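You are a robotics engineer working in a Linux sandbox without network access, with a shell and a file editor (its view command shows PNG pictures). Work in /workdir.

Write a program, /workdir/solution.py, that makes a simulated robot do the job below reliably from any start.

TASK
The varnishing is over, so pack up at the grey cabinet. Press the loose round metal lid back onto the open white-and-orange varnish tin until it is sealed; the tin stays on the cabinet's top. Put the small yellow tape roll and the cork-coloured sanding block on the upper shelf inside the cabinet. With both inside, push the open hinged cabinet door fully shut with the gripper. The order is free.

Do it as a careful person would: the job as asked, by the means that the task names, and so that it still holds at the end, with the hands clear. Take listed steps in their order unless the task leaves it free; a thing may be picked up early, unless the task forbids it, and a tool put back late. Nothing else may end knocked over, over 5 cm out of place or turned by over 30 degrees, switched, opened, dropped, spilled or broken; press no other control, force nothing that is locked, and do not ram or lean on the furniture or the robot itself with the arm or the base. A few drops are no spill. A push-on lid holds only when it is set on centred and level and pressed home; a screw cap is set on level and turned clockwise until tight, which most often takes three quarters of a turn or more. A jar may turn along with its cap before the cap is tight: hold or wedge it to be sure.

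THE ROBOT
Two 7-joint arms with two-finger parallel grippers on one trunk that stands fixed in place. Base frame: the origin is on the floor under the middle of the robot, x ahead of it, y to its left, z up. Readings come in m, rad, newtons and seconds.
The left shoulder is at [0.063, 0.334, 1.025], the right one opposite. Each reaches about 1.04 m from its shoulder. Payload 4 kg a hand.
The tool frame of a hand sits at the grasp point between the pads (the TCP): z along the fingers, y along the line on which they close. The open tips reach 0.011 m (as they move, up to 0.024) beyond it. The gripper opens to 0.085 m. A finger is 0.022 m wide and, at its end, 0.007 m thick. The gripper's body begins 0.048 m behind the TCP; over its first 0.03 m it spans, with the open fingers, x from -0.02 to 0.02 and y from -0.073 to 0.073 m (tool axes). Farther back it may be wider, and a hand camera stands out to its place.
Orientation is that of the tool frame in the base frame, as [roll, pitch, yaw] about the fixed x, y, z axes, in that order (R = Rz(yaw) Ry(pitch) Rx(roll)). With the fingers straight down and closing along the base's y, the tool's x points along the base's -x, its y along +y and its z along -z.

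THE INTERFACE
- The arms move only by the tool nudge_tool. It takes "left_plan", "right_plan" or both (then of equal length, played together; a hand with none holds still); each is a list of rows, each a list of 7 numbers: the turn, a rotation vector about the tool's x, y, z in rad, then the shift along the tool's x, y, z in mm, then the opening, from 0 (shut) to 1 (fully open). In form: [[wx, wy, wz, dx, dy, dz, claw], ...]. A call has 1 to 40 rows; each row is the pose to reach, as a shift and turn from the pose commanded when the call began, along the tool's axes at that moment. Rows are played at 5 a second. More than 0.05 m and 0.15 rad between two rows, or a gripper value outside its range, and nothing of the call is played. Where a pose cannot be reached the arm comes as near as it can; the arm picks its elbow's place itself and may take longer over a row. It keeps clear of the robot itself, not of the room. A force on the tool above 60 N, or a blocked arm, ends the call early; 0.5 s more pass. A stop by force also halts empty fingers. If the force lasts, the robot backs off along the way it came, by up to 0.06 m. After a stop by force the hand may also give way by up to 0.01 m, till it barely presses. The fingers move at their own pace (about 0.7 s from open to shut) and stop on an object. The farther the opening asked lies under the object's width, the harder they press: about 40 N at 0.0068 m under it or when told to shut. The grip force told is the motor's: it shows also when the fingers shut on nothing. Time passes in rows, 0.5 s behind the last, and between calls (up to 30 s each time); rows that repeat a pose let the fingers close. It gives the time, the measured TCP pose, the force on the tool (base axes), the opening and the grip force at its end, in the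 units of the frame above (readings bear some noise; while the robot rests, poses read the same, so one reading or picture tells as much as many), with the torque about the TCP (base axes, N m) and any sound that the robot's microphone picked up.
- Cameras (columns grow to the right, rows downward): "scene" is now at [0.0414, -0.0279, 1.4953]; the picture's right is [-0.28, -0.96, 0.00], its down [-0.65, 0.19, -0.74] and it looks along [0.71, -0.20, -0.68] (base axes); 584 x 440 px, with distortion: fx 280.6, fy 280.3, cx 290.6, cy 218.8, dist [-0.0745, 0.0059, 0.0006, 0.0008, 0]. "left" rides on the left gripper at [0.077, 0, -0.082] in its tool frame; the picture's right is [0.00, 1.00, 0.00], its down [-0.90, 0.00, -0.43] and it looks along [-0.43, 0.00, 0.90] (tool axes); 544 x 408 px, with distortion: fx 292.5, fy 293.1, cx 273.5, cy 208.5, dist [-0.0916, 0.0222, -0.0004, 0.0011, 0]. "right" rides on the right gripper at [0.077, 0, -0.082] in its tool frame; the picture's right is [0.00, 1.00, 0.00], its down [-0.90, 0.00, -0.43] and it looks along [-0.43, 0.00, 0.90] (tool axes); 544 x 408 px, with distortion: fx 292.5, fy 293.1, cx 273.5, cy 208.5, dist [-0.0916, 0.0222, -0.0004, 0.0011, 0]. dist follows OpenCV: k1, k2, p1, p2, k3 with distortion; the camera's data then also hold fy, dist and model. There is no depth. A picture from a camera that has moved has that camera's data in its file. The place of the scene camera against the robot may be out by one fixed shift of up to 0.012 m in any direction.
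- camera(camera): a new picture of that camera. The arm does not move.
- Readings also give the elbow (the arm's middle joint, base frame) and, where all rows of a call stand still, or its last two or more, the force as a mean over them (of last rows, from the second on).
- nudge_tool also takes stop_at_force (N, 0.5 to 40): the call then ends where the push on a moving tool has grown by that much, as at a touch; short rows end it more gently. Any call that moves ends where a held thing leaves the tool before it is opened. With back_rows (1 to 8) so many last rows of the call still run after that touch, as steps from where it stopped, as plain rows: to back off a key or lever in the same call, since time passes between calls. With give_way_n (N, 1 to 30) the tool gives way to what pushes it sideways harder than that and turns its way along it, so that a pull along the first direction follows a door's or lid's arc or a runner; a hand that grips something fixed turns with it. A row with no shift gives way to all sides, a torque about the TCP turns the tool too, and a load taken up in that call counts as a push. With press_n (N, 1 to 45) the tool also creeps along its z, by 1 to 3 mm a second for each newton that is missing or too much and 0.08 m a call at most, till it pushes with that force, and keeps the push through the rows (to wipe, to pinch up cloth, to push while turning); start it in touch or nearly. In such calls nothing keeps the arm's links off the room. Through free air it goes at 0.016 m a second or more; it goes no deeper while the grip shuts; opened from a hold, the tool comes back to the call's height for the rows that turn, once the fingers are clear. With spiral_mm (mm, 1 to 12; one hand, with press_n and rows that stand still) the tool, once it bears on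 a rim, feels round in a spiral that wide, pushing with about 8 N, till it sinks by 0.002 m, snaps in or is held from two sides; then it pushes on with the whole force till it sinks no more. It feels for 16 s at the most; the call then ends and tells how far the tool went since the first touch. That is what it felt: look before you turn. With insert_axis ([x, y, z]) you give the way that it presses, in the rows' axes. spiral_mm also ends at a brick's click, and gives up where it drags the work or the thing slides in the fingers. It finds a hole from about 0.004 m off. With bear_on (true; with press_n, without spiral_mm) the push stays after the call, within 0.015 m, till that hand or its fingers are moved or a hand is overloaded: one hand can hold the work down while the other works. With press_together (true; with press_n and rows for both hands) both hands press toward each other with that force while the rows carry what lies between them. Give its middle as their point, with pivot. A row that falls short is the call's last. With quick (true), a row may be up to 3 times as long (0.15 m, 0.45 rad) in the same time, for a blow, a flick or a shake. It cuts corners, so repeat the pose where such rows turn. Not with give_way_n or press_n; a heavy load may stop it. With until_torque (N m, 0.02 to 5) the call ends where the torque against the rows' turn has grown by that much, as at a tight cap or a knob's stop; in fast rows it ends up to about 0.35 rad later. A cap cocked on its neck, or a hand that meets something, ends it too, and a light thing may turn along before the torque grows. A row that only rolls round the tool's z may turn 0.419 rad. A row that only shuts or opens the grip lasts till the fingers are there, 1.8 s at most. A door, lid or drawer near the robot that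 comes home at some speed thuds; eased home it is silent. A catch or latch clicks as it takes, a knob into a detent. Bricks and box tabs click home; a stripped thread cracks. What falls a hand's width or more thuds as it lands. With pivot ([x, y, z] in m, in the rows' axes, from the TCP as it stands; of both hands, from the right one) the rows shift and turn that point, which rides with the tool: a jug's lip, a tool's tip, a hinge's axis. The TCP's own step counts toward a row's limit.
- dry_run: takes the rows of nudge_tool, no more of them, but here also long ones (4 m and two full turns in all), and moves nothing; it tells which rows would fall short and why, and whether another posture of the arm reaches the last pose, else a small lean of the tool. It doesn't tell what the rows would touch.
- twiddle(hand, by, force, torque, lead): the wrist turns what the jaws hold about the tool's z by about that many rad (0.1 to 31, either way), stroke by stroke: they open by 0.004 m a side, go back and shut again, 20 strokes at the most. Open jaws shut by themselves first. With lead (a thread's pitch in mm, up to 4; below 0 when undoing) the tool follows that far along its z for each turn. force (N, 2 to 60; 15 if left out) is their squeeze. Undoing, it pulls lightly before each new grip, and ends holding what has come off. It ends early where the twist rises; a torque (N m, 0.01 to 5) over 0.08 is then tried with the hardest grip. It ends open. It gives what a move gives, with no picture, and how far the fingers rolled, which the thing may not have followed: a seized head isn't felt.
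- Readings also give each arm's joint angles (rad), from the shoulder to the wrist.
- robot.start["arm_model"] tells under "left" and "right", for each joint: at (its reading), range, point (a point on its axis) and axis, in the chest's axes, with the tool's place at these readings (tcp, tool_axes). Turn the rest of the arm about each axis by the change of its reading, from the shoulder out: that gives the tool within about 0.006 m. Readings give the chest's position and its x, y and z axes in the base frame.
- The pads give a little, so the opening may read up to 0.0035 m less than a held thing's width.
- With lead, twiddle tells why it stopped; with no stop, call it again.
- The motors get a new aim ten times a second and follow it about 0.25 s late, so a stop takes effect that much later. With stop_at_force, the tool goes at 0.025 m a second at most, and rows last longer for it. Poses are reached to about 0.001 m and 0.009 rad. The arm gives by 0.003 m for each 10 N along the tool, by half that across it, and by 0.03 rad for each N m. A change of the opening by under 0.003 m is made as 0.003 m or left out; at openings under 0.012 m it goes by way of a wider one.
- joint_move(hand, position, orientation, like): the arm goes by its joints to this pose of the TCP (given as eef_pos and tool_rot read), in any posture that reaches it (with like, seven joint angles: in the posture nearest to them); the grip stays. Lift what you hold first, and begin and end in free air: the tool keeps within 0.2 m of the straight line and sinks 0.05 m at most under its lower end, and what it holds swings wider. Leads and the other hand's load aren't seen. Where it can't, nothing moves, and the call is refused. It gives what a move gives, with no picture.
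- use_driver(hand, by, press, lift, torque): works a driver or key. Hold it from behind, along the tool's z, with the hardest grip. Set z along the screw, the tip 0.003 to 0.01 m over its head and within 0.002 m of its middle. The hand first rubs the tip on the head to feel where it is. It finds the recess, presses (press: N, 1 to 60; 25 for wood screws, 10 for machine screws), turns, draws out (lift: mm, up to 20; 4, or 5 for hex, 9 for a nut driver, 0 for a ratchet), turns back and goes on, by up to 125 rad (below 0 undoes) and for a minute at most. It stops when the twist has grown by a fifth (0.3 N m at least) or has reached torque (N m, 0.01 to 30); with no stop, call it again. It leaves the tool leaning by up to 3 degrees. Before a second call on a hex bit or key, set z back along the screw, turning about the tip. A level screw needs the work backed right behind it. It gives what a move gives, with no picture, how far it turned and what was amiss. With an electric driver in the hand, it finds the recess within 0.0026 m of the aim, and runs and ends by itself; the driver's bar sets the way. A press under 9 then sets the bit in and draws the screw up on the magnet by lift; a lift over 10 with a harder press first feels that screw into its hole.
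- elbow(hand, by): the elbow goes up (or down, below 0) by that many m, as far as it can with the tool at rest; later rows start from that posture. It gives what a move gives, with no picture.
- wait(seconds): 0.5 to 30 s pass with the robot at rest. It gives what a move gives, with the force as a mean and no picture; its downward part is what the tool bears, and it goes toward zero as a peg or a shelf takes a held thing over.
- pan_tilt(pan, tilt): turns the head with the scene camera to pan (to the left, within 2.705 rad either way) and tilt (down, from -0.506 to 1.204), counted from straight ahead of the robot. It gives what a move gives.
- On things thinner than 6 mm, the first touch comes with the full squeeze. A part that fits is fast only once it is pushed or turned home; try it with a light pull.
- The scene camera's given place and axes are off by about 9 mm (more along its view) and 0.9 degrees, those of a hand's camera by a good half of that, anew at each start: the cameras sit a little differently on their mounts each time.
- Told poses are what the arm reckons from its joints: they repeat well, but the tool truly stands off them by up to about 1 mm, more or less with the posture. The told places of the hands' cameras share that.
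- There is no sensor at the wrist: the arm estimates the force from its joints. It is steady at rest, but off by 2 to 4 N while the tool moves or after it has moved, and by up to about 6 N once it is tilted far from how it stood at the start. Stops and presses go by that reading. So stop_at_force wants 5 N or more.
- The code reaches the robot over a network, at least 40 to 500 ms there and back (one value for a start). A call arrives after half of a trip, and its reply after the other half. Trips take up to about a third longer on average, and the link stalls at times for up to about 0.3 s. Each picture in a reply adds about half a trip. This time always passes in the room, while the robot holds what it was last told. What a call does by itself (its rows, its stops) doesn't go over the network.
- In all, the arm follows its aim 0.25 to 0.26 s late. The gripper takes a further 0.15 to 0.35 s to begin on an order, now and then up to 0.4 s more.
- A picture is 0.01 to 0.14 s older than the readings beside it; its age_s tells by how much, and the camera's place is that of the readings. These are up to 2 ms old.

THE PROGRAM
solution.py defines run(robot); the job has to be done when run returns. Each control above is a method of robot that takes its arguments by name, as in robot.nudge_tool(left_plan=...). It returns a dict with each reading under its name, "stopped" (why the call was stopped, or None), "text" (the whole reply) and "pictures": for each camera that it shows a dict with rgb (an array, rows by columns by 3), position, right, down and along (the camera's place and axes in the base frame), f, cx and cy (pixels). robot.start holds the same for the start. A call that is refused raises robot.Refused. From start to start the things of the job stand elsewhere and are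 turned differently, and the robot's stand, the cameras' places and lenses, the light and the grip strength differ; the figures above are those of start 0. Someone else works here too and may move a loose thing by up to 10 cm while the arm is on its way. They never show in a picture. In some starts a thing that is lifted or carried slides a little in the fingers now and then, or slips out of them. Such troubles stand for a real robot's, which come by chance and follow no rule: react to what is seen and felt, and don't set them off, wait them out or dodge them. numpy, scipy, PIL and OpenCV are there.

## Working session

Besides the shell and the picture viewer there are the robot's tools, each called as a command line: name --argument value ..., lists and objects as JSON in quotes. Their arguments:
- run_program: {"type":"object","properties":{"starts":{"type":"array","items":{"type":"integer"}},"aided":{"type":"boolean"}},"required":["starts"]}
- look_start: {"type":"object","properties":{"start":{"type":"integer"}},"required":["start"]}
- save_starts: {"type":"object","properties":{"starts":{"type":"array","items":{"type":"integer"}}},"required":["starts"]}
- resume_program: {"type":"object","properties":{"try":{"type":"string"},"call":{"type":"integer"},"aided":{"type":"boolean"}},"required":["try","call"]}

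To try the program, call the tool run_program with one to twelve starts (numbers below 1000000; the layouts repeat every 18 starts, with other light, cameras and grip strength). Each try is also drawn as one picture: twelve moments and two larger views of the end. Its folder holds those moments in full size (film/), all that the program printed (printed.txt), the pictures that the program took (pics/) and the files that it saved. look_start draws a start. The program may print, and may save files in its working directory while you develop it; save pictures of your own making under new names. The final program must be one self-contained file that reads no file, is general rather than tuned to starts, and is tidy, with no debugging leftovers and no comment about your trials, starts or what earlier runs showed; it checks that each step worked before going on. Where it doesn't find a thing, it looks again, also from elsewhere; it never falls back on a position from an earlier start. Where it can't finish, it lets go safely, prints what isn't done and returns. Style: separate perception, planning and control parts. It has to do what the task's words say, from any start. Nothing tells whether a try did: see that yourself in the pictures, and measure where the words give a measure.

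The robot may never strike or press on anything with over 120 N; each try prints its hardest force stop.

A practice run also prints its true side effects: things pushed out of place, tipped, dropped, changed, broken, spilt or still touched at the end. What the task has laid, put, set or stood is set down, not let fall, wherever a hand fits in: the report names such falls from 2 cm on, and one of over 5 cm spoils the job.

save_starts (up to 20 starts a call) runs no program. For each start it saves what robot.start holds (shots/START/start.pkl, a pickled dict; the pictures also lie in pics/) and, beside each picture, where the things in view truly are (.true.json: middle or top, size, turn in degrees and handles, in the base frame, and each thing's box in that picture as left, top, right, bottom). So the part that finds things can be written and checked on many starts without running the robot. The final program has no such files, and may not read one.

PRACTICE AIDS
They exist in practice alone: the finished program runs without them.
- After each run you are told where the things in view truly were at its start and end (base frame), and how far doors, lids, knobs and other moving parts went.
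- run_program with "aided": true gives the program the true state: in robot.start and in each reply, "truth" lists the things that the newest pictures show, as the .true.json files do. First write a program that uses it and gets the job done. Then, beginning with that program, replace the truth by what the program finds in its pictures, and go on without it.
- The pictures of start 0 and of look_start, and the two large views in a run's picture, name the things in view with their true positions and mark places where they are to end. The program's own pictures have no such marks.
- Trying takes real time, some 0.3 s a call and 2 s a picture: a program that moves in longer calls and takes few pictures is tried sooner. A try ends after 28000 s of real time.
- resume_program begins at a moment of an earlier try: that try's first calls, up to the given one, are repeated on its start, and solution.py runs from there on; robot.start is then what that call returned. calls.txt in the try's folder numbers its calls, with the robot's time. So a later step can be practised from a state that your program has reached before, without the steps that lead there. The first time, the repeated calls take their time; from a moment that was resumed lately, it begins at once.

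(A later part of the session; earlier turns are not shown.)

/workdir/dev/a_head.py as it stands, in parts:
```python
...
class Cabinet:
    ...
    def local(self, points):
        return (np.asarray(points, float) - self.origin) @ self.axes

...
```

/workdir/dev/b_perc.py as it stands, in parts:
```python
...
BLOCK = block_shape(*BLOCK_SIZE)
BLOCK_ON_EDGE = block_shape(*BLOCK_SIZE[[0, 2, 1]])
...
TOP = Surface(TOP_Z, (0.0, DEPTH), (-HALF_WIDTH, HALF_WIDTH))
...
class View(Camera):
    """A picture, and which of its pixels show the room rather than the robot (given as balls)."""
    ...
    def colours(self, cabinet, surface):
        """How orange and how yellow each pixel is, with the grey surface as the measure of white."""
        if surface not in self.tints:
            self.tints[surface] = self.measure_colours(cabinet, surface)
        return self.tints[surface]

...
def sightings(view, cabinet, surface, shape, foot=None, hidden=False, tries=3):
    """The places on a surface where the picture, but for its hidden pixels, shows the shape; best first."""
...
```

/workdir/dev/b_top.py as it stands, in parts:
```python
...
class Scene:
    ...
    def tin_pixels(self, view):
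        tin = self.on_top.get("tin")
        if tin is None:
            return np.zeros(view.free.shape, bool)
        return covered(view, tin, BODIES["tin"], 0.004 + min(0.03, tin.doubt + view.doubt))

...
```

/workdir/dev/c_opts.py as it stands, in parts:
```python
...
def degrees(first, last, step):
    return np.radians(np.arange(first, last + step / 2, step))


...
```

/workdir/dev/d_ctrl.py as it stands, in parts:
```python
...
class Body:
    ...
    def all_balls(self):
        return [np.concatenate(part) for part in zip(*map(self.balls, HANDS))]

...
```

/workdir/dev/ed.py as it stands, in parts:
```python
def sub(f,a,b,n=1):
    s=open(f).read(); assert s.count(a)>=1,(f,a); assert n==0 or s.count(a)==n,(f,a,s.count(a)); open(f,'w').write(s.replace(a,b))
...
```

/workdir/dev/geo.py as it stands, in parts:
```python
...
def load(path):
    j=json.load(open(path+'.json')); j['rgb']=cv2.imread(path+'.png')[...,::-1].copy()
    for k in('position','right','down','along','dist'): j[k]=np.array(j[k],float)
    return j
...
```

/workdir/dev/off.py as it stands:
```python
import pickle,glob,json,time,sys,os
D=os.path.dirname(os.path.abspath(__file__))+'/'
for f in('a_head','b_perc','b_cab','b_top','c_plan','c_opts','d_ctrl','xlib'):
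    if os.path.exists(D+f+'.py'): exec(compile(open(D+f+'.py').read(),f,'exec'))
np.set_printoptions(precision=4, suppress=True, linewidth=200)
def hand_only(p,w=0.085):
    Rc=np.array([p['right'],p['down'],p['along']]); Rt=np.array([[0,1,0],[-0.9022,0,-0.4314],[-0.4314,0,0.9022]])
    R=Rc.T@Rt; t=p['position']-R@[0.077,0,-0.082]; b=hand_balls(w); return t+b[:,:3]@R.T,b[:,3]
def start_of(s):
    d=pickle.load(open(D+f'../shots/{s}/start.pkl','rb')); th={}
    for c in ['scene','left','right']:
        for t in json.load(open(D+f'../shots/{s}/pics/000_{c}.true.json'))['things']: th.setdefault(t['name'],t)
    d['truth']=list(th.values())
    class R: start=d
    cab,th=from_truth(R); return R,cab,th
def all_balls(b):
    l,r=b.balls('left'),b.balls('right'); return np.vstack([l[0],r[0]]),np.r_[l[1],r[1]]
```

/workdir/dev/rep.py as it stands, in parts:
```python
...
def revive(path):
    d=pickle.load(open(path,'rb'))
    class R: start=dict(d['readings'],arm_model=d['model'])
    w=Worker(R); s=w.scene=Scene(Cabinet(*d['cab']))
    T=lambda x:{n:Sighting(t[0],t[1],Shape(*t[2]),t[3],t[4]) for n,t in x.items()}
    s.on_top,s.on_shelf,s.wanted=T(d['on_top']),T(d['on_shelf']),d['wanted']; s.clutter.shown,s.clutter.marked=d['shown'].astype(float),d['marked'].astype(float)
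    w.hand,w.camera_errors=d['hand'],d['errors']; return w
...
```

```bash
cd /workdir/dev && cat b_perc.py b_top.py
```

```text
# ======================================================================================
# Perception
# ======================================================================================

# A patch of colour: an upright prism with that footprint, at these heights over what it stands on.
Shape = namedtuple("Shape", "colour half corner heights hole", defaults=(0.0,))
Sighting = namedtuple("Sighting", "place yaw shape score doubt", defaults=(1.0, 0.0))
Surface = namedtuple("Surface", "z u_range v_range")


def round_shape(colour, radius, heights, hole=0.0):
    return Shape(colour, np.array([radius, radius]), radius, heights, hole)


def block_shape(length, width, height):
    return Shape("orange", np.array([length, width]) / 2, 0.003, tuple(np.linspace(0.001, height, 7)))


DOT = round_shape("orange", DOT_RADIUS, (LID_HEIGHT,))
TIN_MOUTH = round_shape("orange", 0.0435, (TIN_HEIGHT - 0.004,))
TAPE = round_shape("yellow", TAPE_RADIUS, tuple(np.linspace(0.001, TAPE_HEIGHT, 5)), hole=0.020)
BLOCK = block_shape(*BLOCK_SIZE)
BLOCK_ON_EDGE = block_shape(*BLOCK_SIZE[[0, 2, 1]])
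# The whole of those things that are known by a patch on them.
BODIES = {"tin": round_shape(None, TIN_RADIUS, tuple(np.linspace(0, TIN_HEIGHT + LID_HEIGHT, 9))),
          "lid": round_shape(None, LID_RADIUS, (LID_HEIGHT,))}

TOP = Surface(TOP_Z, (0.0, DEPTH), (-HALF_WIDTH, HALF_WIDTH))
SHELF = Surface(SHELF_Z, (SHELF_FRONT, 0.30), (-0.345, 0.0))


def ramp(value, low, high):
    return np.clip((value - low) / (high - low), 0, 1)


def outline_distance(offsets, half, corner):
    """Signed distance in the plane from a rectangle with rounded corners."""
    a, b = np.moveaxis(np.abs(offsets) - half + corner, -1, 0)
    return np.hypot(np.maximum(a, 0), np.maximum(b, 0)) + np.minimum(np.maximum(a, b), 0) - corner


class Camera:
    """A picture's camera, put right by its mounting error: a shift and a turn in its own axes."""

    def __init__(self, picture, error=np.zeros(6)):
        told = np.array([picture["right"], picture["down"], picture["along"]], float)
        self.position = np.array(picture["position"]) + error[:3] @ told
        self.axes = Rotation.from_rotvec(error[3:]).as_matrix() @ told
        self.focal = np.array([picture["f"], picture.get("fy", picture["f"])])
        self.middle = np.array([picture["cx"], picture["cy"]])
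        self.distortion = np.array(picture.get("dist", np.zeros(5)), float)
        self.size = np.array(picture["rgb"].shape[1::-1])

    def project(self, points):
        """The pixels of points, and which of them lie in the picture."""
        seen = (points - self.position) @ self.axes.T
        x, y = np.moveaxis(seen[..., :2] / np.maximum(seen[..., 2:], 1e-3), -1, 0).clip(-3, 3)
        k1, k2, p1, p2, k3 = self.distortion
        r = x * x + y * y
        radial = 1 + r * (k1 + r * (k2 + r * k3))
        pixels = np.stack([x * radial + 2 * p1 * x * y + p2 * (r + 2 * x * x),
                           y * radial + 2 * p2 * x * y + p1 * (r + 2 * y * y)], axis=-1) * self.focal + self.middle
        return pixels, (r < 2.5) & ((pixels > 2) & (pixels < self.size - 3)).all(axis=-1)

    def rays(self):
        """The unit ray of each pixel."""
        pixels = np.stack(np.meshgrid(*map(np.arange, self.size)), axis=-1).reshape(-1, 1, 2)
        flat = cv2.undistortPoints((pixels - self.middle) / self.focal, np.eye(3), self.distortion)[:, 0]
        rays = np.column_stack([flat, np.ones(len(flat))]) @ self.axes
        return (rays / np.linalg.norm(rays, axis=1, keepdims=True)).reshape(*self.size[::-1], 3)


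class View(Camera):
    """A picture, and which of its pixels show the room rather than the robot (given as balls)."""

    def __init__(self, picture, error, robot_balls, doubt=0.0):
        super().__init__(picture, error)
        self.picture, self.robot_balls, self.doubt, self.tints = picture, robot_balls, doubt, {}
        self.rgb = np.asarray(picture["rgb"], np.float32)
        self.ray = self.rays()
        self.free = outline_distance(self.trace(PLATFORM_Z) - PLATFORM_MIDDLE, PLATFORM_HALF + 0.02, 0.0) > 0
        for middle, radius in zip(*robot_balls):
            far = np.linalg.norm(middle - self.position)
            if far > 1.15 * radius:
                self.free &= self.ray @ (middle - self.position) < np.sqrt(far ** 2 - (1.1 * radius) ** 2)

    def corrected(self, error):
        """The same picture, once its camera's mounting error is known."""
        return View(self.picture, error, self.robot_balls)

    def trace(self, z, pixels=...):
        """Where the rays of those pixels come down to height z."""
        ray = self.ray[pixels]
        drop = max(self.position[2] - z, 1e-4)
        return self.position[:2] + ray[..., :2] * (drop / np.maximum(-ray[..., 2:], 1e-6))

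    def lookup(self, image, points, outside=0.0):
        """An image's values at the pixels of points."""
        pixels, inside = self.project(points)
        flat = np.where(inside[..., None], pixels, -9).reshape(-1, 2)
        return map_coordinates(image, flat[:, ::-1].T, order=1, cval=outside).reshape(inside.shape)

    def colours(self, cabinet, surface):
        """How orange and how yellow each pixel is, with the grey surface as the measure of white."""
        if surface not in self.tints:
            self.tints[surface] = self.measure_colours(cabinet, surface)
        return self.tints[surface]

    def measure_colours(self, cabinet, surface):
        spot = cabinet.local(np.dstack([self.trace(surface.z), np.zeros(self.free.shape)]))
        on_it = self.free & within(spot[..., 0], *surface.u_range) & within(spot[..., 1], *surface.v_range)
        smooth = cv2.GaussianBlur(self.rgb, (0, 0), 0.8)
        sample = smooth[on_it if on_it.sum() > 300 else self.free] + 1
        tint = np.median(sample / sample.mean(axis=1, keepdims=True), axis=0)
        red, green, blue = np.moveaxis(smooth / tint, -1, 0)
        warm = ramp((red - blue) / (red + green + blue + 15), 0.07, 0.19)
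        yellow = ramp((green - blue) / np.maximum(red - blue, 1), 0.66, 0.78)
        return {"orange": warm * (1 - yellow), "yellow": warm * yellow}


def within(values, low, high):
    return (values > low) & (values < high)


def miss_distance(view, pixels, shape, foot, x, y, yaw):
    """How far the rays of those pixels pass outside the shape, as it stands at that place on height foot."""
    turn = about_z(yaw)[:2, :2]
    offsets = [(view.trace(foot + height, pixels) - (x, y)) @ turn for height in shape.heights]
    miss = np.min([outline_distance(offset, shape.half, shape.corner) for offset in offsets], axis=0)
    return np.maximum(miss, shape.hole - np.linalg.norm(offsets[-1], axis=-1)) if shape.hole else miss


def fit_shape(view, colour, usable, shape, foot, guess):
    """Move the shape from the guess (x, y, yaw) till it covers its patch of colour; the score is their overlap."""
    turning = shape.corner < shape.half.max()
    pose, extent = np.array(guess, float), np.hypot(*shape.half) + shape.heights[-1] - shape.heights[0]
    grain = np.linalg.norm(view.position - [*pose[:2], foot + shape.heights[-1]]) / view.focal[0]
    near = np.nonzero(usable & (np.linalg.norm(view.trace(foot + shape.heights[-1]) - pose[:2], axis=-1) < extent + 0.04))
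    near = tuple(index[::len(near[0]) // 9000 + 1] for index in near)
    for softness, band in ((max(0.003, grain), 0.02), (0.8 * grain, 0.004 + 2 * grain)):
        chosen = np.abs(miss_distance(view, near, shape, foot, *pose)) < band
        pixels = tuple(index[chosen] for index in near)
        if len(pixels[0]) < 20:
            return None

        def mismatch(free):
            miss = miss_distance(view, pixels, shape, foot, *free[:2], free[-1] if turning else 0.0)
            return 0.5 - 0.5 * np.tanh(miss / softness) - colour[pixels]

        count = 3 if turning else 2
        pose[:count] = least_squares(mismatch, pose[:count], x_scale=[0.01, 0.01, 0.2][:count], max_nfev=12).x
    miss = miss_distance(view, near, shape, foot, *pose)
    inside, patch = miss < 0, (colour[near] > 0.5) & (miss < 0.008 + grain)
    grid = np.mgrid[-1:1:9j, -1:1:9j].reshape(2, -1).T * shape.half * 0.85 @ about_z(pose[2])[:2, :2].T + pose[:2]
    shown = view.lookup(usable.astype(np.float32), np.column_stack([grid, np.full(81, foot + shape.heights[-1])])).mean()
    score = (inside & patch).sum() / max((inside | patch).sum(), 1) * min(1.0, shown / 0.7)
    place = np.array([*pose[:2], foot])
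    sight = view.position - place - UP * shape.heights[-1]
    doubt = view.doubt + 0.008 * (sight @ sight) / max(sight[2], 0.01) + 0.02 * (1 - shown)
    return Sighting(place, pose[2], shape, score, doubt)


def covered(view, thing, shape, margin):
    """The pixels that a thing of that shape covers."""
    return miss_distance(view, ..., shape._replace(hole=0.0), thing.place[2], *thing.place[:2], thing.yaw) < margin


def sightings(view, cabinet, surface, shape, foot=None, hidden=False, tries=3):
    """The places on a surface where the picture, but for its hidden pixels, shows the shape; best first."""
    foot = surface.z if foot is None else foot
    colour, usable, cell = view.colours(cabinet, surface)[shape.colour], view.free & ~np.array(hidden), 0.004
    u, v = np.meshgrid(np.arange(surface.u_range[0] - 0.05, surface.u_range[1] + 0.03, cell),
                       np.arange(surface.v_range[0] - 0.05, surface.v_range[1] + 0.05, cell))
    places = cabinet.place(np.dstack([u, v, np.full(u.shape, foot + np.mean(shape.heights))]))
    plan = view.lookup(colour * usable, places).astype(np.float32)
    spread = np.sqrt(shape.half.prod()) / cell
    blob = cv2.GaussianBlur(plan, (0, 0), 0.7 * spread) - cv2.GaussianBlur(plan, (0, 0), 1.4 * spread)
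    peaks = np.argwhere((blob >= cv2.dilate(blob, np.ones((9, 9)))) & (blob > 0.06))
    found = []
    for peak in sorted(map(tuple, peaks), key=lambda peak: -blob[peak])[:tries]:
        offsets = (places - places[peak])[..., :2]
        offsets = offsets[(plan > 0.5) & (np.linalg.norm(offsets, axis=-1) < 0.07)]
        yaw = heading_of(np.linalg.eigh(offsets.T @ offsets)[1][:, 1])
        seen = fit_shape(view, colour, usable, shape, foot, (*places[peak][:2], yaw))
        if seen is not None:
            u, v, _ = cabinet.local(seen.place)
            if within(u, *(surface.u_range + np.array([-0.03, 0.03]))) and within(v, *(surface.v_range + np.array([-0.03, 0.03]))):
                found.append(seen)
    return sorted(found, key=lambda seen: -seen.score)


def mounting_error(shots, height):
    """A hand camera's mounting error, from pictures and the pixels where they show one point of known height.

    Returns the error, the point, and the worst misfit in pixels.
    """
    def misfit(values):
        point = np.r_[values[6:], height]
        return np.concatenate([Camera(picture, values[:6]).project(point)[0] - pixel for picture, pixel, _ in shots])

    def residuals(values):
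        return np.r_[misfit(values) / 0.7, values[:6] / [0.004, 0.004, 0.008, 0.009, 0.009, 0.009]]

    values = least_squares(residuals, np.r_[np.zeros(6), shots[-1][2][:2]], x_scale=0.005).x
    return values[:6], np.r_[values[6:], height], np.abs(misfit(values)).max()



def circle(middle, radius, angles):
    """Points round a level circle; middle and radius may be many."""
    return middle + np.asarray(radius)[..., None] * np.stack([np.cos(angles), np.sin(angles), 0 * angles], axis=-1)


def tin_outline(edges, place):
    """How clearly a view shows the rim, the two sides and the foot of a tin at that place."""
    toward = edges.view.position - place
    facing, half = heading_of(toward), np.arccos(min(1.0, TIN_RADIUS / np.hypot(*toward[:2])))
    arc = np.array([0.0, 0.05])
    rim = circle(at_height(place, RIM_Z), TIN_RADIUS, np.linspace(0, 2 * np.pi, 20, endpoint=False)[:, None] + arc)
    foot = circle(place, TIN_RADIUS, facing + np.linspace(-half, half, 10)[:, None] + arc)
    sides = dashes([(point, point + UP * TIN_HEIGHT) for point in circle(place, TIN_RADIUS, facing + np.array([-half, half]))], 0.006)
    outline = np.vstack([rim, foot, sides]) if half > 0.9 else rim
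    return edges.support(outline, 2).sum() / max(edges.view.project(outline[:, 0])[1].sum(), len(outline) / 2)


def centre_of_rings(view, guess):
    """The middle of the fine rings that edge the tin's mouth or its lid, near a guess at their height; and their clearness."""
    grey = np.log(cv2.GaussianBlur(view.rgb.mean(axis=2), (0, 0), 0.6) + 10)
    rings = circle(0.0, np.arange(0.043, 0.056, 0.0005)[:, None], np.linspace(0, 2 * np.pi, 60, endpoint=False))
    best = np.array(guess, float)
    for step, count in ((0.001, 7), (0.00025, 4)):
        middles = best + np.mgrid[-count:count + 1, -count:count + 1, 0:1].reshape(3, -1).T * step
        points = middles[:, None, None] + rings
        steps = np.tanh(np.diff(view.lookup(grey, points), axis=1) / 0.08)
        clearness = (steps.mean(axis=2) ** 2).sum(axis=1)
        best = middles[np.argmax(clearness)]
    return best, clearness.max()


class Clutter:
    """The space just over the cabinet's top, as cells. A cell counts as filled till pictures show bare grey through it."""

    CELL = 0.008
    LOW = np.array([0.0, -HALF_WIDTH, TOP_Z + 0.012])
    HIGH = np.array([DEPTH, HALF_WIDTH, TOP_Z + 0.095])

    def __init__(self, cabinet):
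        self.cabinet = cabinet
        self.cells = cabinet.place(np.moveaxis(np.mgrid[tuple(slice(a, b, self.CELL) for a, b in zip(self.LOW, self.HIGH))], 0, -1))
        self.shown, self.marked = np.zeros((2, *self.cells.shape[:3]))
        self.gaps = None

    def add(self, view, ours, hidden):
        """Count a picture in, the more the nearer it is. ours are the pixels of the job's flat things, hidden those of the tin."""
        smooth = cv2.GaussianBlur(view.rgb, (0, 0), 1.0)
        shade = np.log(smooth + 10) - np.log(cv2.medianBlur(smooth.astype(np.uint8), 61) + 10.0)
        warm = sum(view.colours(self.cabinet, TOP).values()) > 0.3
        marks = ((np.abs(shade.mean(axis=2)) > 0.13) | warm) & ~ours
        marks = cv2.dilate(marks.astype(np.float32), np.ones((7, 7)))
        shown = view.lookup((view.free & ~hidden).astype(np.float32), self.cells) > 0.9
        weight = shown * (0.2 / np.linalg.norm(self.cells - view.position, axis=-1)) ** 2
        self.shown += weight
        self.marked += weight * (view.lookup(marks, self.cells) > 0.5)
        self.gaps = None

    def leave_out(self, place, radius):
        """Take the cells round a place as empty, since a known thing stands there."""
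        self.shown += 5 * (np.linalg.norm((self.cells - place)[..., :2], axis=-1) < radius)
        self.gaps = None

    def filled(self):
        """The filled cells, less those that would float with nothing under them."""
        filled = self.marked >= 0.83 * self.shown
        for layer in range(3, filled.shape[2]):
            filled[..., layer] &= binary_dilation(filled[..., layer - 1])
        return filled

    def distance(self, points):
        if self.gaps is None:
            self.gaps = distance_transform_edt(~np.pad(self.filled(), 12), sampling=self.CELL) - self.CELL / 2
        where = np.moveaxis((self.cabinet.local(points) - self.LOW) / self.CELL + 12, -1, 0)
        return map_coordinates(self.gaps, where, order=1, cval=1.0)


class Scene:
    """What is known of the cabinet and of the things of the job."""

    SHAPES = {"lid": (DOT,), "tape": (TAPE,), "block": (BLOCK, BLOCK_ON_EDGE)}
    LIKELY = 0.72           # the least score of a sighting that is believed
    NEARBY = 0.14           # how far from its last place a thing is still taken to be the same

    def __init__(self, cabinet):
        self.cabinet, self.clutter = cabinet, Clutter(cabinet)
        self.wanted = {"tin", "lid", "tape", "block"}       # what is to be found on the top
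        self.on_top, self.on_shelf = {}, {}

    def expect(self, name, thing):
        """A thing has left the hand: it is to be sought on the top, first of all below that place."""
        self.wanted.add(name)
        u, _, z = self.cabinet.local(thing.place)
        if u > -0.06 and z > TOP_Z - 0.01:
            self.on_top[name] = thing._replace(place=at_height(thing.place, TOP_Z), doubt=0.02)

    def tin_pixels(self, view):
        tin = self.on_top.get("tin")
        if tin is None:
            return np.zeros(view.free.shape, bool)
        return covered(view, tin, BODIES["tin"], 0.004 + min(0.03, tin.doubt + view.doubt))

    def spot(self, view, name):
        """The view's best sighting of a thing on the top, near its last place if it has one; or None."""
        if name == "tin":
            found = sightings(view, self.cabinet, TOP, TIN_MOUTH)
            edges = Edges(view, 2.5) if found else None
            found = [seen._replace(score=min(seen.score + 0.1, 0.5 + 1.5 * tin_outline(edges, seen.place))) for seen in found]
        else:
            hidden = self.tin_pixels(view)
            found = [seen for shape in self.SHAPES[name] for seen in sightings(view, self.cabinet, TOP, shape, hidden=hidden)]
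        if name in self.on_top:
            found = [seen for seen in found if flat_distance(seen.place, self.on_top[name].place) < self.NEARBY]
        return self.best(found)

    def best(self, found):
        return max((seen for seen in found if seen.score > self.LIKELY), key=lambda seen: seen.score, default=None)

    def spot_lid_on_tin(self, view):
        found = sightings(view, self.cabinet, TOP, DOT, foot=RIM_Z)
        return self.best(seen for seen in found if flat_distance(seen.place, self.on_top["tin"].place) < self.NEARBY)

    def spot_on_shelf(self, view, name):
        return self.best(seen for shape in self.SHAPES[name] for seen in sightings(view, self.cabinet, SHELF, shape))

    def shows_lid_at(self, view, place):
        """Does the lid lie at that place? Its rings tell even where glare hides its dot."""
        middle, clearness = centre_of_rings(view, place + UP * LID_HEIGHT)
        return clearness > 1.0 and flat_distance(middle, place) < 0.006

    def take_in(self, view, target=None):
        """Bring the places on the top up to date with a view; return its sighting of the target, if any."""
        found = {}
        for name in ("tin", "lid", "tape", "block"):
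            seen = self.spot(view, name) if name in self.wanted else None
            if seen is None:
                continue
            if name == "tin" and seen.doubt < 0.003:
                seen = seen._replace(place=at_height(centre_of_rings(view, at_height(seen.place, RIM_Z - 0.001))[0], TOP_Z))
            known, found[name] = self.on_top.get(name), seen
            if name == target or known is None or (seen.score > 0.8 and (
                    seen.doubt < known.doubt or flat_distance(seen.place, known.place) > seen.doubt + known.doubt)):
                self.on_top[name] = seen
        return found.get(target)

    def carve(self, view):
        """Learn from a view where the top is bare."""
        ours = np.zeros(view.free.shape, bool)
        for name, thing in self.on_top.items():
            if name == "tin":
                self.clutter.leave_out(thing.place, TIN_RADIUS + 0.02)
            else:
                ours |= covered(view, thing, BODIES.get(name, thing.shape), 0.008)
        self.clutter.add(view, ours, self.tin_pixels(view))
```

```bash
cd /workdir/dev && cat b_cab.py; cat ed.py lg.sh sum.sh rep.py
```

```text
DIRECTIONS = 12             # in which a picture is searched for edges

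# Straight edges as (start, end): the cabinet's in its frame, the door's as they lie with it shut, from its hinge.
BODY_EDGES = [((0, -HALF_WIDTH, TOP_Z), (0, HALF_WIDTH, TOP_Z)),
              ((0, -HALF_WIDTH, TOP_Z), (DEPTH, -HALF_WIDTH, TOP_Z)),
              ((0, HALF_WIDTH, TOP_Z), (DEPTH, HALF_WIDTH, TOP_Z)),
              ((DEPTH, -HALF_WIDTH, TOP_Z), (DEPTH, HALF_WIDTH, TOP_Z)),
              ((0, HINGE_V, TOP_Z - TOP_THICKNESS), (0, 0, TOP_Z - TOP_THICKNESS)),
              ((0, 0, FLOOR_Z), (0, 0, DOOR_TOP)),
              ((0, HINGE_V, FLOOR_Z), (0, 0, FLOOR_Z)),
              ((SHELF_FRONT, HINGE_V, SHELF_Z), (SHELF_FRONT, -0.03, SHELF_Z))]
DOOR_EDGES = [((0, 0, DOOR_TOP), (0, DOOR_WIDTH, DOOR_TOP)),
              ((DOOR_THICKNESS, 0, DOOR_TOP), (DOOR_THICKNESS, DOOR_WIDTH, DOOR_TOP)),
              ((DOOR_THICKNESS, DOOR_WIDTH, FLOOR_Z), (DOOR_THICKNESS, DOOR_WIDTH, DOOR_TOP)),
              ((DOOR_THICKNESS, 0, FLOOR_Z), (DOOR_THICKNESS, DOOR_WIDTH, FLOOR_Z))]


def dashes(edges, spacing):
    """Short dashes (start, end) along the edges; upright edges get half as many."""
    found = []
    for start, end in np.array(edges, float):
        count = int(np.linalg.norm((end - start) * [1, 1, 0.5]) / spacing) + 1
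        found += [(point, point + 0.005 * unit(end - start))
                  for point in start + np.outer((np.arange(count) + 0.5) / count, end - start)]
    return np.array(found)


def turned(points, angles):
    """The points (..., dashes, 2, 3) turned about z by each of the angles."""
    cos, sin = np.cos(angles)[:, None, None], np.sin(angles)[:, None, None]
    x, y, z = np.moveaxis(points, -1, 0)
    return np.stack([cos * x - sin * y, sin * x + cos * y, z + 0 * cos], axis=-1)


def cabinet_dashes(poses, spacing):
    """The dashes of the cabinet's edges for each pose (x, y, yaw, door angle)."""
    body = dashes(BODY_EDGES, spacing)
    door = turned(dashes(DOOR_EDGES, spacing), poses[:, 3]) + [0, HINGE_V, 0]
    local = np.concatenate([np.broadcast_to(body, (len(poses), *body.shape)), door], axis=1)
    return turned(local, poses[:, 2]) + (poses[:, :3] * [1, 1, 0])[:, None, None]


class Edges:
    """How clearly a view shows an edge, for each pixel and each direction."""

    def __init__(self, view, length=5.0):
        self.view = view
        grey = np.log(view.rgb.mean(axis=2) + 10)
        x, y = np.meshgrid(*[np.arange(-12, 13)] * 2)
        self.strength = np.empty((DIRECTIONS, *grey.shape), np.float32)
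        for k in range(DIRECTIONS):
            cos, sin, _ = level(np.pi * k / DIRECTIONS)
            along, across = cos * x + sin * y, cos * y - sin * x
            kernel = across * np.exp(-0.5 * (along / length) ** 2 - 0.5 * (across / 0.9) ** 2)
            step = np.abs(cv2.filter2D(grey, -1, kernel / np.maximum(kernel, 0).sum()))
            self.strength[k] = np.sqrt(step) * np.minimum(1, step / (cv2.dilate(step, np.ones((3, 3))) + 1e-6)) ** 0.5
        self.strength = np.tanh(self.strength / 0.4)
        self.maps = {}

    def within_reach(self, reach):
        """The strongest edge within so many pixels, less what is usual round there."""
        if reach not in self.maps:
            disc = cv2.getStructuringElement(cv2.MORPH_ELLIPSE, (2 * reach + 1,) * 2)
            maps = [cv2.dilate(strength * self.view.free, disc) for strength in self.strength]
            self.maps[reach] = np.array([(m - cv2.blur(m, (41 + 6 * reach,) * 2)) * self.view.free for m in maps])
        return self.maps[reach]

    def support(self, dashes, reach):
        """How well the picture bears out each dash; 0 for those that it does not show."""
        pixels, inside = self.view.project(dashes)
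        run = pixels[..., 1, :] - pixels[..., 0, :]
        direction = np.round(np.arctan2(run[..., 1], run[..., 0]) * DIRECTIONS / np.pi) % DIRECTIONS
        where = np.array([direction, pixels[..., 0, 1], pixels[..., 0, 0]])
        return map_coordinates(self.within_reach(reach), where, order=int(reach == 0)) * inside[..., 0]


def climb(score, poses, spread, reaches):
    """Improve poses by trying ever nearer ones round the best; score(poses, reach) rates them."""
    random = np.random.default_rng(0)
    for reach in reaches:
        poses = np.vstack([poses, poses[random.integers(len(poses), size=600)] + random.normal(size=(600, len(spread))) * spread])
        scores = score(poses, reach)
        poses, spread = poses[np.argsort(-scores)[:12]], np.multiply(spread, 0.7)
    return poses[0], scores.max()


def cabinet_score(edges, spacing):
    def score(poses, reach):
        parts = np.array_split(poses, len(poses) // 3000 + 1)
        support = [sum(e.support(cabinet_dashes(part, spacing), reach) for e in edges).mean(axis=1) for part in parts]
        return np.concatenate(support) * (poses[:, 3] > 0.3)
    return score


def find_cabinet(views):
    """Search for the cabinet anywhere within reach in front of the robot; also tell how well it shows."""
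    edges = [Edges(view) for view in views]
    u, v, yaw = np.mgrid[0.25:0.96:0.035, -0.65:0.4:0.035, -0.9:1.25:0.06].reshape(3, -1)
    poses = np.column_stack([u * np.cos(yaw) - v * np.sin(yaw), u * np.sin(yaw) + v * np.cos(yaw), yaw, np.full(len(u), 1.6)])
    poses = poses[np.argsort(-cabinet_score(edges, 0.07)(poses, 6))[:400]]
    poses = np.vstack([poses * [1, 1, 1, 0] + [0, 0, 0, door] for door in np.arange(0.4, 1.9, 0.1)])
    score = cabinet_score(edges, 0.035)
    poses, best = poses[np.argsort(-score(poses, 5))], []
    while len(poses) and len(best) < 6:
        best.append(climb(score, poses[:1], (0.015, 0.015, 0.03, 0.08), (4, 3, 2, 1, 1, 0, 0)))
        poses = poses[np.abs((poses - poses[0]) / [0.05, 0.05, 0.1, 0.3]).max(axis=1) > 1]
    pose, clearness = max(best, key=lambda found: found[1])
    return Cabinet(*pose), clearness


def refine_cabinet(views, cabinet):
    """Fit the cabinet to close views, starting from a place that is off by a few centimetres."""
    guess = np.array([[*cabinet.origin[:2], cabinet.yaw, cabinet.door]])
    pose, clearness = climb(cabinet_score([Edges(view) for view in views], 0.015), guess,
                            (0.015, 0.015, 0.02, 0.04), (6, 4, 3, 2, 1, 1, 0, 0, 0, 0))
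    return Cabinet(*pose), clearness


def door_angle(view, cabinet):
    """The angle at which a view from above shows the door's top edge stand out; None if it shows none."""
    angles = np.radians(np.arange(4, 110, 0.5))
    top_edges = cabinet.place(turned(dashes(DOOR_EDGES[:2], 0.01), angles) + [0, HINGE_V, 0])
    shown = view.lookup(view.free.astype(np.float32), top_edges[..., 0, :]).sum(axis=1)
    clearness = Edges(view).support(top_edges, 1).sum(axis=1) / np.maximum(shown, top_edges.shape[1] / 2)
    return angles[np.argmax(clearness)] if clearness.max() > 0.25 else None
def sub(f,a,b,n=1):
    s=open(f).read(); assert s.count(a)>=1,(f,a); assert n==0 or s.count(a)==n,(f,a,s.count(a)); open(f,'w').write(s.replace(a,b))
def cut(f,a,b,new):
    s=open(f).read(); i=s.index(a); j=len(s) if b is None else s.index(b,i); open(f,'w').write(s[:i]+new+s[j:])
#!/bin/sh
# compact log: lg.sh RUN [width]
grep -v '^   \.\|^  \|^$\|^study None\|^plan .*route [1-9]\|Traceback' /workdir/runs/$1*/log.txt -h | sed 's/np.float64//g;s/np.float32//g;s/array//g;s/ tin(.*//;s/<run_path>.//' | cut -c1-${2:-150}
#!/bin/sh
# per-run digest: sum.sh PREFIX
for d in /workdir/runs/$1*; do echo "## $(basename $d)"; grep -E '^(study [a-z]|=====|leeway|grasp|shelf|before|lid on|door|END|REFUSED|touch|calibration|held|<run_path>)|feel<set_down|heard|stopped' $d/log.txt | sed -E 's/np.float(64|32)//g;s/array//g;s/ tin\(.*//;s/ (lid|tape|block)\(.*//;s/<run_path>.//;s/  +/ /g;s/(\.[0-9]{4})[0-9]+/\1/g;s/[()]//g' | cut -c1-${2:-130}; done
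from off import *
exec(compile(open(D+'dbg.py').read().replace("if not _LOGF: _LOGF.append(open('log.txt','w'))","if not _LOGF: _LOGF.append(sys.stdout)"),'dbg','exec'))
exec(compile(open(D+'e_job.py').read(),'e_job','exec'))
def revive(path):
    d=pickle.load(open(path,'rb'))
    class R: start=dict(d['readings'],arm_model=d['model'])
    w=Worker(R); s=w.scene=Scene(Cabinet(*d['cab']))
    T=lambda x:{n:Sighting(t[0],t[1],Shape(*t[2]),t[3],t[4]) for n,t in x.items()}
    s.on_top,s.on_shelf,s.wanted=T(d['on_top']),T(d['on_shelf']),d['wanted']; s.clutter.shown,s.clutter.marked=d['shown'].astype(float),d['marked'].astype(float)
    w.hand,w.camera_errors=d['hand'],d['errors']; return w
def clutter_image(w):
    cl=w.scene.clutter; F=cl.filled(); H=(F*(np.arange(F.shape[2])+1)).max(2)
    im=cv2.applyColorMap((H*23).astype('u1')[::-1,::-1],cv2.COLORMAP_JET); im[(cl.shown.max(2)<0.3)[::-1,::-1]]//=2; im=cv2.resize(im,None,fx=6,fy=6,interpolation=0)
    px=lambda p:(int(im.shape[1]-((w.scene.cabinet.local(p)[1]+HALF_WIDTH)/0.008+.5)*6),int(im.shape[0]-(w.scene.cabinet.local(p)[0]/0.008+.5)*6))
    for n,t in w.scene.on_top.items():
        sh=BODIES.get(n,t.shape)
        pts=circle(t.place,sh.half[0],np.linspace(0,6.3,30)) if n!='block' else t.place+(np.array([[1,1,0],[1,-1,0],[-1,-1,0],[-1,1,0]])*np.r_[sh.half,0])@about_z(t.yaw).T
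        cv2.polylines(im,[np.array([px(p) for p in pts])],True,(255,255,255))
    return im
```

```bash
cd /workdir/dev && ./sum.sh '015_start47' 170 | head -90; ls ../runs/015_start47/pics | tail -40
```

```text
## 015_start47
===== the tape on the upper shelf right 0
calibration 5 [ 0.002 0.0044 0.0051 0.0013 -0.0049 -0.0016] [0.588 0.2041 0.9035] 0.2631
study tape [0.7798, 0.1142, 0.9 ], 0.91, 0.0028
study tape [0.7803, 0.1138, 0.9 ], 0.91, 0.0019
leeway 0.0
grasp tape right [30. 40. 50. 60.] True
study tape [0.7793, 0.1137, 0.9 ], 0.87, 0.0014
Trouble: the fingers missed it
===== the tape on the upper shelf right 1
study tape [0.8612, 0.1242, 0.9 ], 0.91, 0.0025
study tape [0.8605, 0.1241, 0.9 ], 0.9, 0.0021
leeway 0.015
grasp tape left [30. 40. 50. 60.] True
calibration 5 [-0.0038 0.0024 0.0088 0.0047 0.0042 -0.0079] [0.5881 0.2043 0.9035] 0.2329
study tape [0.8589, 0.1231, 0.9 ], 0.89, 0.0014
 . l 167.7 feel<set_down<put_on_shelf [0.7754 0.0829 0.5197] err [ 3.7 -1.5 15.5] 0.007 F [-0.5, 0.6, 1.6] w 0.06 21.1 stopped in row 11 left hand: force; 
 . l 169.6 feel<set_down<put_on_shelf [0.7754 0.082 0.5196] err [ 3.7 -2.4 15.4] 0.011 F [-0.5, 0.4, 0.8] w 0.06 20.9 stopped in row 4 left hand: force; 
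shelf tape None
shelf tape None
shelf tape None
shelf tape None
===== the block on the upper shelf right 0
study block [0.4124, 0.3711, 0.9 ], 0.98, 0.0019
study block [0.4119, 0.3713, 0.9 ], 0.97, 0.0019
leeway 0.015
grasp block left [30. 40.] True
study block None
Trouble: it no longer lay where it was seen
===== the block on the upper shelf right 1
study block [0.4116, 0.3705, 0.9 ], 0.92, 0.0019
study block [0.4112, 0.3728, 0.9 ], 0.91, 0.0019
leeway 0.015
grasp block left [30. 40.] True
study block None
Trouble: it no longer lay where it was seen
===== the block on the upper shelf right 2
study block [0.4116, 0.3707, 0.9 ], 0.93, 0.0019
study block None
study block [0.4111, 0.3712, 0.9 ], 0.89, 0.0022
leeway 0.015
grasp block left [30. 40.] True
study block None
Trouble: it no longer lay where it was seen
===== the block on the upper shelf right 3
study block [0.4109, 0.3707, 0.9 ], 0.76, 0.0019
study block None
study block None
study block [0.412 , 0.3737, 0.9 ], 0.88, 0.0027
leeway 0.015
grasp block left [30. 40.] True
study block None
Trouble: it no longer lay where it was seen
===== the lid pressed onto the tin right 0
study tin [ 0.8042, -0.0532, 0.9 ], 0.97, 0.0018
study lid [0.5888, 0.2043, 0.9 ], 0.97, 0.0019
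before push None [0.5873, 0.203 , 0.9035], 1.0230
 . r 344.3 feel<push<bring_to_edge [0.6283 0.2425 0.9249] err [ 0.7 -0.4 6.9] 0.001 F [1.0, -1.8, 2.1] w 0.0399 0.0 stopped in row 16 right hand: force; 
touch -4.8526e-05
study lid [0.5628, 0.1788, 0.9 ], 0.99, 0.0019
before pinch [-0.002 , -0.0023, 0. ], 0.9398
before set-on [-0.0043, -0.0019, 0. ], 0.9020, 0.0034
 . r 386.7 feel<set_down<carry [ 0.7254 -0.0739 1.0189] err [-0. 0.1 0.9] 0.002 F [-0.3, -0.7, 0.3] w 0.0036 17.6 
lid on tin [ 0.7831 -0.0583 1.017 ] [-0.0211 -0.0052 0.117 ] 0.9567
lid on tin [ 0.8045 -0.0531 1.017 ] [0.0003 0.0001 0.117 ] 0.9471
 . r 437.1 feel<press<centre_and_press [ 0.8018 -0.0539 1.0466] err [-0.4 0. 7.8] 0.006 F [-0.3, -2.3, 1.1] w 0.0 11.9 heard: snap | stopped in row 9 right hand: force; 
===== the block on the upper shelf left 0
study block None
study block None
study block None
study block [0.4113, 0.3733, 0.9 ], 0.98, 0.0023
study block None
study block [0.4118, 0.3707, 0.9 ], 0.75, 0.0041
study block [0.411 , 0.3728, 0.9 ], 0.83, 0.0019
leeway 0.015
grasp block left [30. 40.] True
study block None
Trouble: it no longer lay where it was seen
===== the block on the upper shelf left 1
study block [0.4114, 0.3706, 0.9 ], 0.79, 0.0019
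study block [0.4111, 0.3725, 0.9 ], 0.81, 0.0019
leeway 0.015
grasp block left [30. 40.] True
study block None
Trouble: it no longer lay where it was seen
===== the block on the upper shelf left 2
study block None
study block [0.4116, 0.3703, 0.9 ], 0.94, 0.0024
study block [0.4111, 0.3725, 0.9 ], 0.89, 0.0019
leeway 0.015
235_left.json
235_left.png
237_left.json
237_left.png
238_scene.json
238_scene.png
240_left.json
240_left.png
241_scene.json
241_scene.png
244_left.json
244_left.png
246_left.json
246_left.png
251_right.json
251_right.png
253_right.json
253_right.png
257_left.json
257_left.png
259_left.json
259_left.png
261_left.json
261_left.png
264_left.json
264_left.png
267_left.json
267_left.png
269_left.json
269_left.png
271_left.json
271_left.png
274_left.json
274_left.png
276_left.json
276_left.png
279_left.json
279_left.png
281_left.json
281_left.png
```

```bash
cd /workdir/dev && cat mont.py off.py; ls ../runs/015_start47/pics/ | grep -c png; python mont.py /tmp/m.png 2 1 ../runs/015_start47/pics/102_left.png ../runs/015_start47/pics/110_left.png
```

```text
import sys
from PIL import Image
out=sys.argv[1]; cols=int(sys.argv[2]); sc=float(sys.argv[3]); fs=sys.argv[4:]
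ims=[Image.open(f).convert('RGB') for f in fs]
ims=[i.resize((int(i.width*sc),int(i.height*sc)),Image.LANCZOS) for i in ims]
w=max(i.width for i in ims); h=max(i.height for i in ims); rows=(len(ims)+cols-1)//cols
m=Image.new('RGB',(w*cols,h*rows))
for k,i in enumerate(ims): m.paste(i,((k%cols)*w,(k//cols)*h))
m.save(out)
import pickle,glob,json,time,sys,os
D=os.path.dirname(os.path.abspath(__file__))+'/'
for f in('a_head','b_perc','b_cab','b_top','c_plan','c_opts','d_ctrl','xlib'):
    if os.path.exists(D+f+'.py'): exec(compile(open(D+f+'.py').read(),f,'exec'))
np.set_printoptions(precision=4, suppress=True, linewidth=200)
def hand_only(p,w=0.085):
    Rc=np.array([p['right'],p['down'],p['along']]); Rt=np.array([[0,1,0],[-0.9022,0,-0.4314],[-0.4314,0,0.9022]])
    R=Rc.T@Rt; t=p['position']-R@[0.077,0,-0.082]; b=hand_balls(w); return t+b[:,:3]@R.T,b[:,3]
def start_of(s):
    d=pickle.load(open(D+f'../shots/{s}/start.pkl','rb')); th={}
    for c in ['scene','left','right']:
        for t in json.load(open(D+f'../shots/{s}/pics/000_{c}.true.json'))['things']: th.setdefault(t['name'],t)
    d['truth']=list(th.values())
    class R: start=d
    cab,th=from_truth(R); return R,cab,th
def all_balls(b):
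    l,r=b.balls('left'),b.balls('right'); return np.vstack([l[0],r[0]]),np.r_[l[1],r[1]]
86
```

View /tmp/m.png

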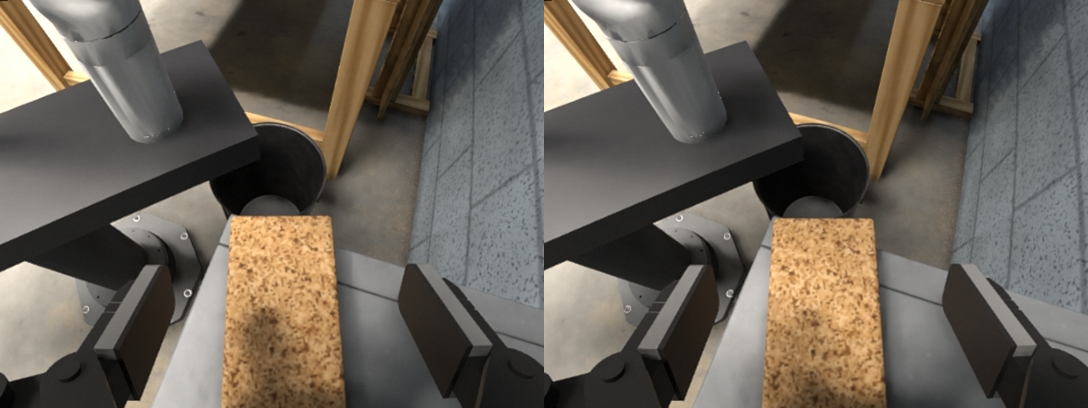

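```bash
cd /workdir/dev && ls ../runs/015_start47/*.pkl; cat ../runs/015_start47/pics/102_left.json; cat > t25.py <<'E'
from rep import *
from PIL import Image
w=revive('../runs/015_start47/dump2.pkl'); s=w.scene
def pic(f):
    j=json.load(open(f+'.json')); j['rgb']=np.array(Image.open(f+'.png').convert('RGB')); return j
p=pic('../runs/015_start47/pics/102_left')
v=View(p,w.camera_errors['left'],w.body.all_balls())
col=v.colours(s.cabinet,TOP)['orange']
for sh in (BLOCK,BLOCK_ON_EDGE):
    print([(x.place,np.degrees(x.yaw),x.score,x.doubt) for x in sightings(v,s.cabinet,TOP,sh,hidden=s.tin_pixels(v))])
print(s.on_top['block'],s.cabinet.local(s.on_top['block'].place))
cv2.imwrite('/tmp/m.png',np.hstack([col*255,v.free*255,s.tin_pixels(v)*255]).astype('u1'))
E
python t25.py
```

```text
../runs/015_start47/dump1.pkl
../runs/015_start47/dump10.pkl
../runs/015_start47/dump11.pkl
../runs/015_start47/dump12.pkl
../runs/015_start47/dump13.pkl
../runs/015_start47/dump14.pkl
../runs/015_start47/dump2.pkl
../runs/015_start47/dump3.pkl
../runs/015_start47/dump4.pkl
../runs/015_start47/dump5.pkl
../runs/015_start47/dump6.pkl
../runs/015_start47/dump7.pkl
../runs/015_start47/dump8.pkl
../runs/015_start47/dump9.pkl
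{"position": [0.4286, 0.3646, 1.1025], "right": [0.4415, 0.8972, -0.0016], "down": [0.8169, -0.4027, -0.4128], "along": [-0.371, 0.181, -0.9108], "f": 292.5, "cx": 273.5, "cy": 208.5, "fy": 293.1, "dist": [-0.0916, 0.0222, -0.0004, 0.0011, 0], "model": "radial", "age_s": 0.024}[]
[]
Sighting(place=array([0.4119, 0.3713, 0.9   ]), yaw=np.float64(2.6821772821655356), shape=Shape(colour='orange', half=array([0.055, 0.031]), corner=0.003, heights=(np.float64(0.001), np.float64(0.005833333333333333), np.float64(0.010666666666666665), np.float64(0.0155), np.float64(0.02033333333333333), np.float64(0.025166666666666664), np.float64(0.03)), hole=0.0), score=np.float64(0.9697452229299363), doubt=np.float64(0.0019263673545564949)) [0.0553 0.3189 0.9   ]
```

View /tmp/m.png

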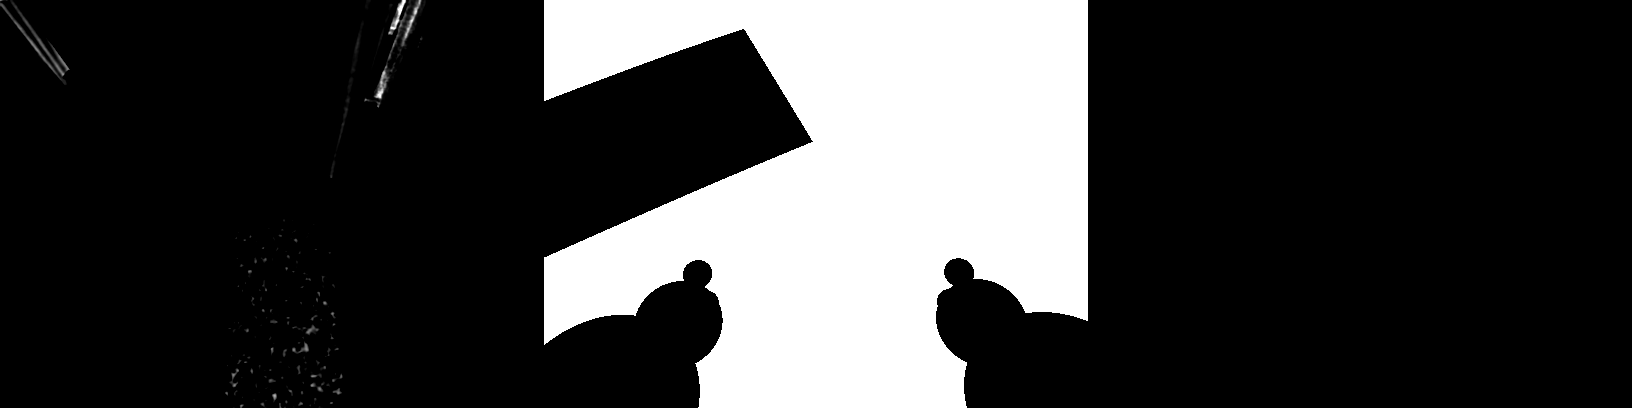

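```bash
cd /workdir/dev && python - <<'E'
from ed import *
sub('b_perc.py','''        sample = smooth[on_it if on_it.sum() > 300 else self.free] + 1
        tint = np.median(sample / sample.mean(axis=1, keepdims=True), axis=0)
''','''        sample = smooth[on_it if on_it.sum() > 1000 else self.free] + 1
        sample /= sample.mean(axis=1, keepdims=True)
        warmth = sample[:, 0] - sample[:, 2]
        tint = np.median(sample[warmth <= np.percentile(warmth, 15) + 0.18], axis=0)
''')
E
python t25.py; cat t10.py t13.py | head -50; ls ../shots
```

```text
[(array([0.4145, 0.371 , 0.9   ]), np.float64(153.71408578436947), np.float64(0.976629213483146), np.float64(0.0035402037486484575))]
[(array([0.427, 0.366, 0.9  ]), np.float64(154.83734938274105), np.float64(0.6551290119572057), np.float64(0.005497502345979211))]
Sighting(place=array([0.4119, 0.3713, 0.9   ]), yaw=np.float64(2.6821772821655356), shape=Shape(colour='orange', half=array([0.055, 0.031]), corner=0.003, heights=(np.float64(0.001), np.float64(0.005833333333333333), np.float64(0.010666666666666665), np.float64(0.0155), np.float64(0.02033333333333333), np.float64(0.025166666666666664), np.float64(0.03)), hole=0.0), score=np.float64(0.9697452229299363), doubt=np.float64(0.0019263673545564949)) [0.0553 0.3189 0.9   ]
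from off import *
data={s:pickle.load(open(f'../runs/010_start{s}/data.pkl','rb')) for s in (0,3,6,7,13,15,17)}
for h in(0.001,0.002,0.0035,0.005):
  E=[]; D_=round_shape("orange", DOT_RADIUS, (h,))
  for s,d in data.items():
    R,cab,th=start_of(s); shots=[]
    for k in range(5):
        p=d['cal%d'%k][0]; v=View(p,np.zeros(6),hand_only(p)); g=sightings(v,cab,TOP,D_)[0]
        shots.append((p,v.project(g.place+UP*h)[0],g.place))
    e,pt,mis=mounting_error(shots,0.9+h); row=[]
    def rel(x,k,v): 
        f=unit((np.array(th[k]['centre'])-v.position)*[1,1,0]); dd=(x-th[k]['centre'])*1000; return [dd@f,dd@np.cross(UP,f)]
    row+=rel(pt,'lid',View(shots[0][0],e,hand_only(p)))
    for n,k,sh in(('tape','insulating tape',TAPE),('block','sanding block',BLOCK),('tin','wood varnish tin',TIN_MOUTH)):
        p=d[n][0]; v=View(p,e,hand_only(p)); g=sightings(v,cab,TOP,sh)[0].place
        if n=='tin': g=centre_of_rings(v,at_height(g,RIM_Z-0.001))
        row+=rel(g,k,v)
    E.append(row+[mis])
  print(h,np.round(np.mean(E,0),1),np.round(np.std(E,0),1))
from off import *
from geo import load
R,cab,th=start_of(2); e=np.array([0.0022,-0.0031,0.0011,0.0037,-0.0031,-0.001]); obs=[]; ims=[]
for f in sorted(glob.glob('../runs/011_start2/pics/0[0-6]*_right.json'))[1:]:
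    p=load(f[:-5]); v=View(p,e,hand_only(p))
    for k,sh in(('lid',DOT),('insulating tape',TAPE)):
        for g in sightings(v,cab,TOP,sh):
            if flat_distance(g.place,th[k]['centre'])<0.02 and g.score>0.7:
                t=UP*(sh.heights[-1]); obs.append((p,v.project(g.place+t)[0],at_height(th[k]['centre'],0.9)+t,f[-14:-11],k[:3],g.score))
    if f[-14:-11] in('054','062','026'):
        c=v.colours(cab,TOP); ims.append(np.vstack([p['rgb'][...,::-1],(np.dstack([c['yellow']*0,c['yellow'],c['orange']])*255).astype('u1')]))
cv2.imwrite('/tmp/a.png',np.hstack(ims))
res=lambda x:np.concatenate([Camera(p,x).project(X)[0]-px for p,px,X,*_ in obs])
x=least_squares(res,e,x_scale=0.005,loss='soft_l1').x; print(x)
for o,a,b in zip(obs,res(e).reshape(-1,2),res(x).reshape(-1,2)): print(o[3],o[4],round(o[5],2),np.round(o[1]),np.round(a,1),np.round(b,1))
0
1
10
11
12
13
14
15
16
17
18
19
2
20
21
22
23
24
25
26
27
28
29
3
30
31
32
33
34
35
4
5
6
7
8
9
```

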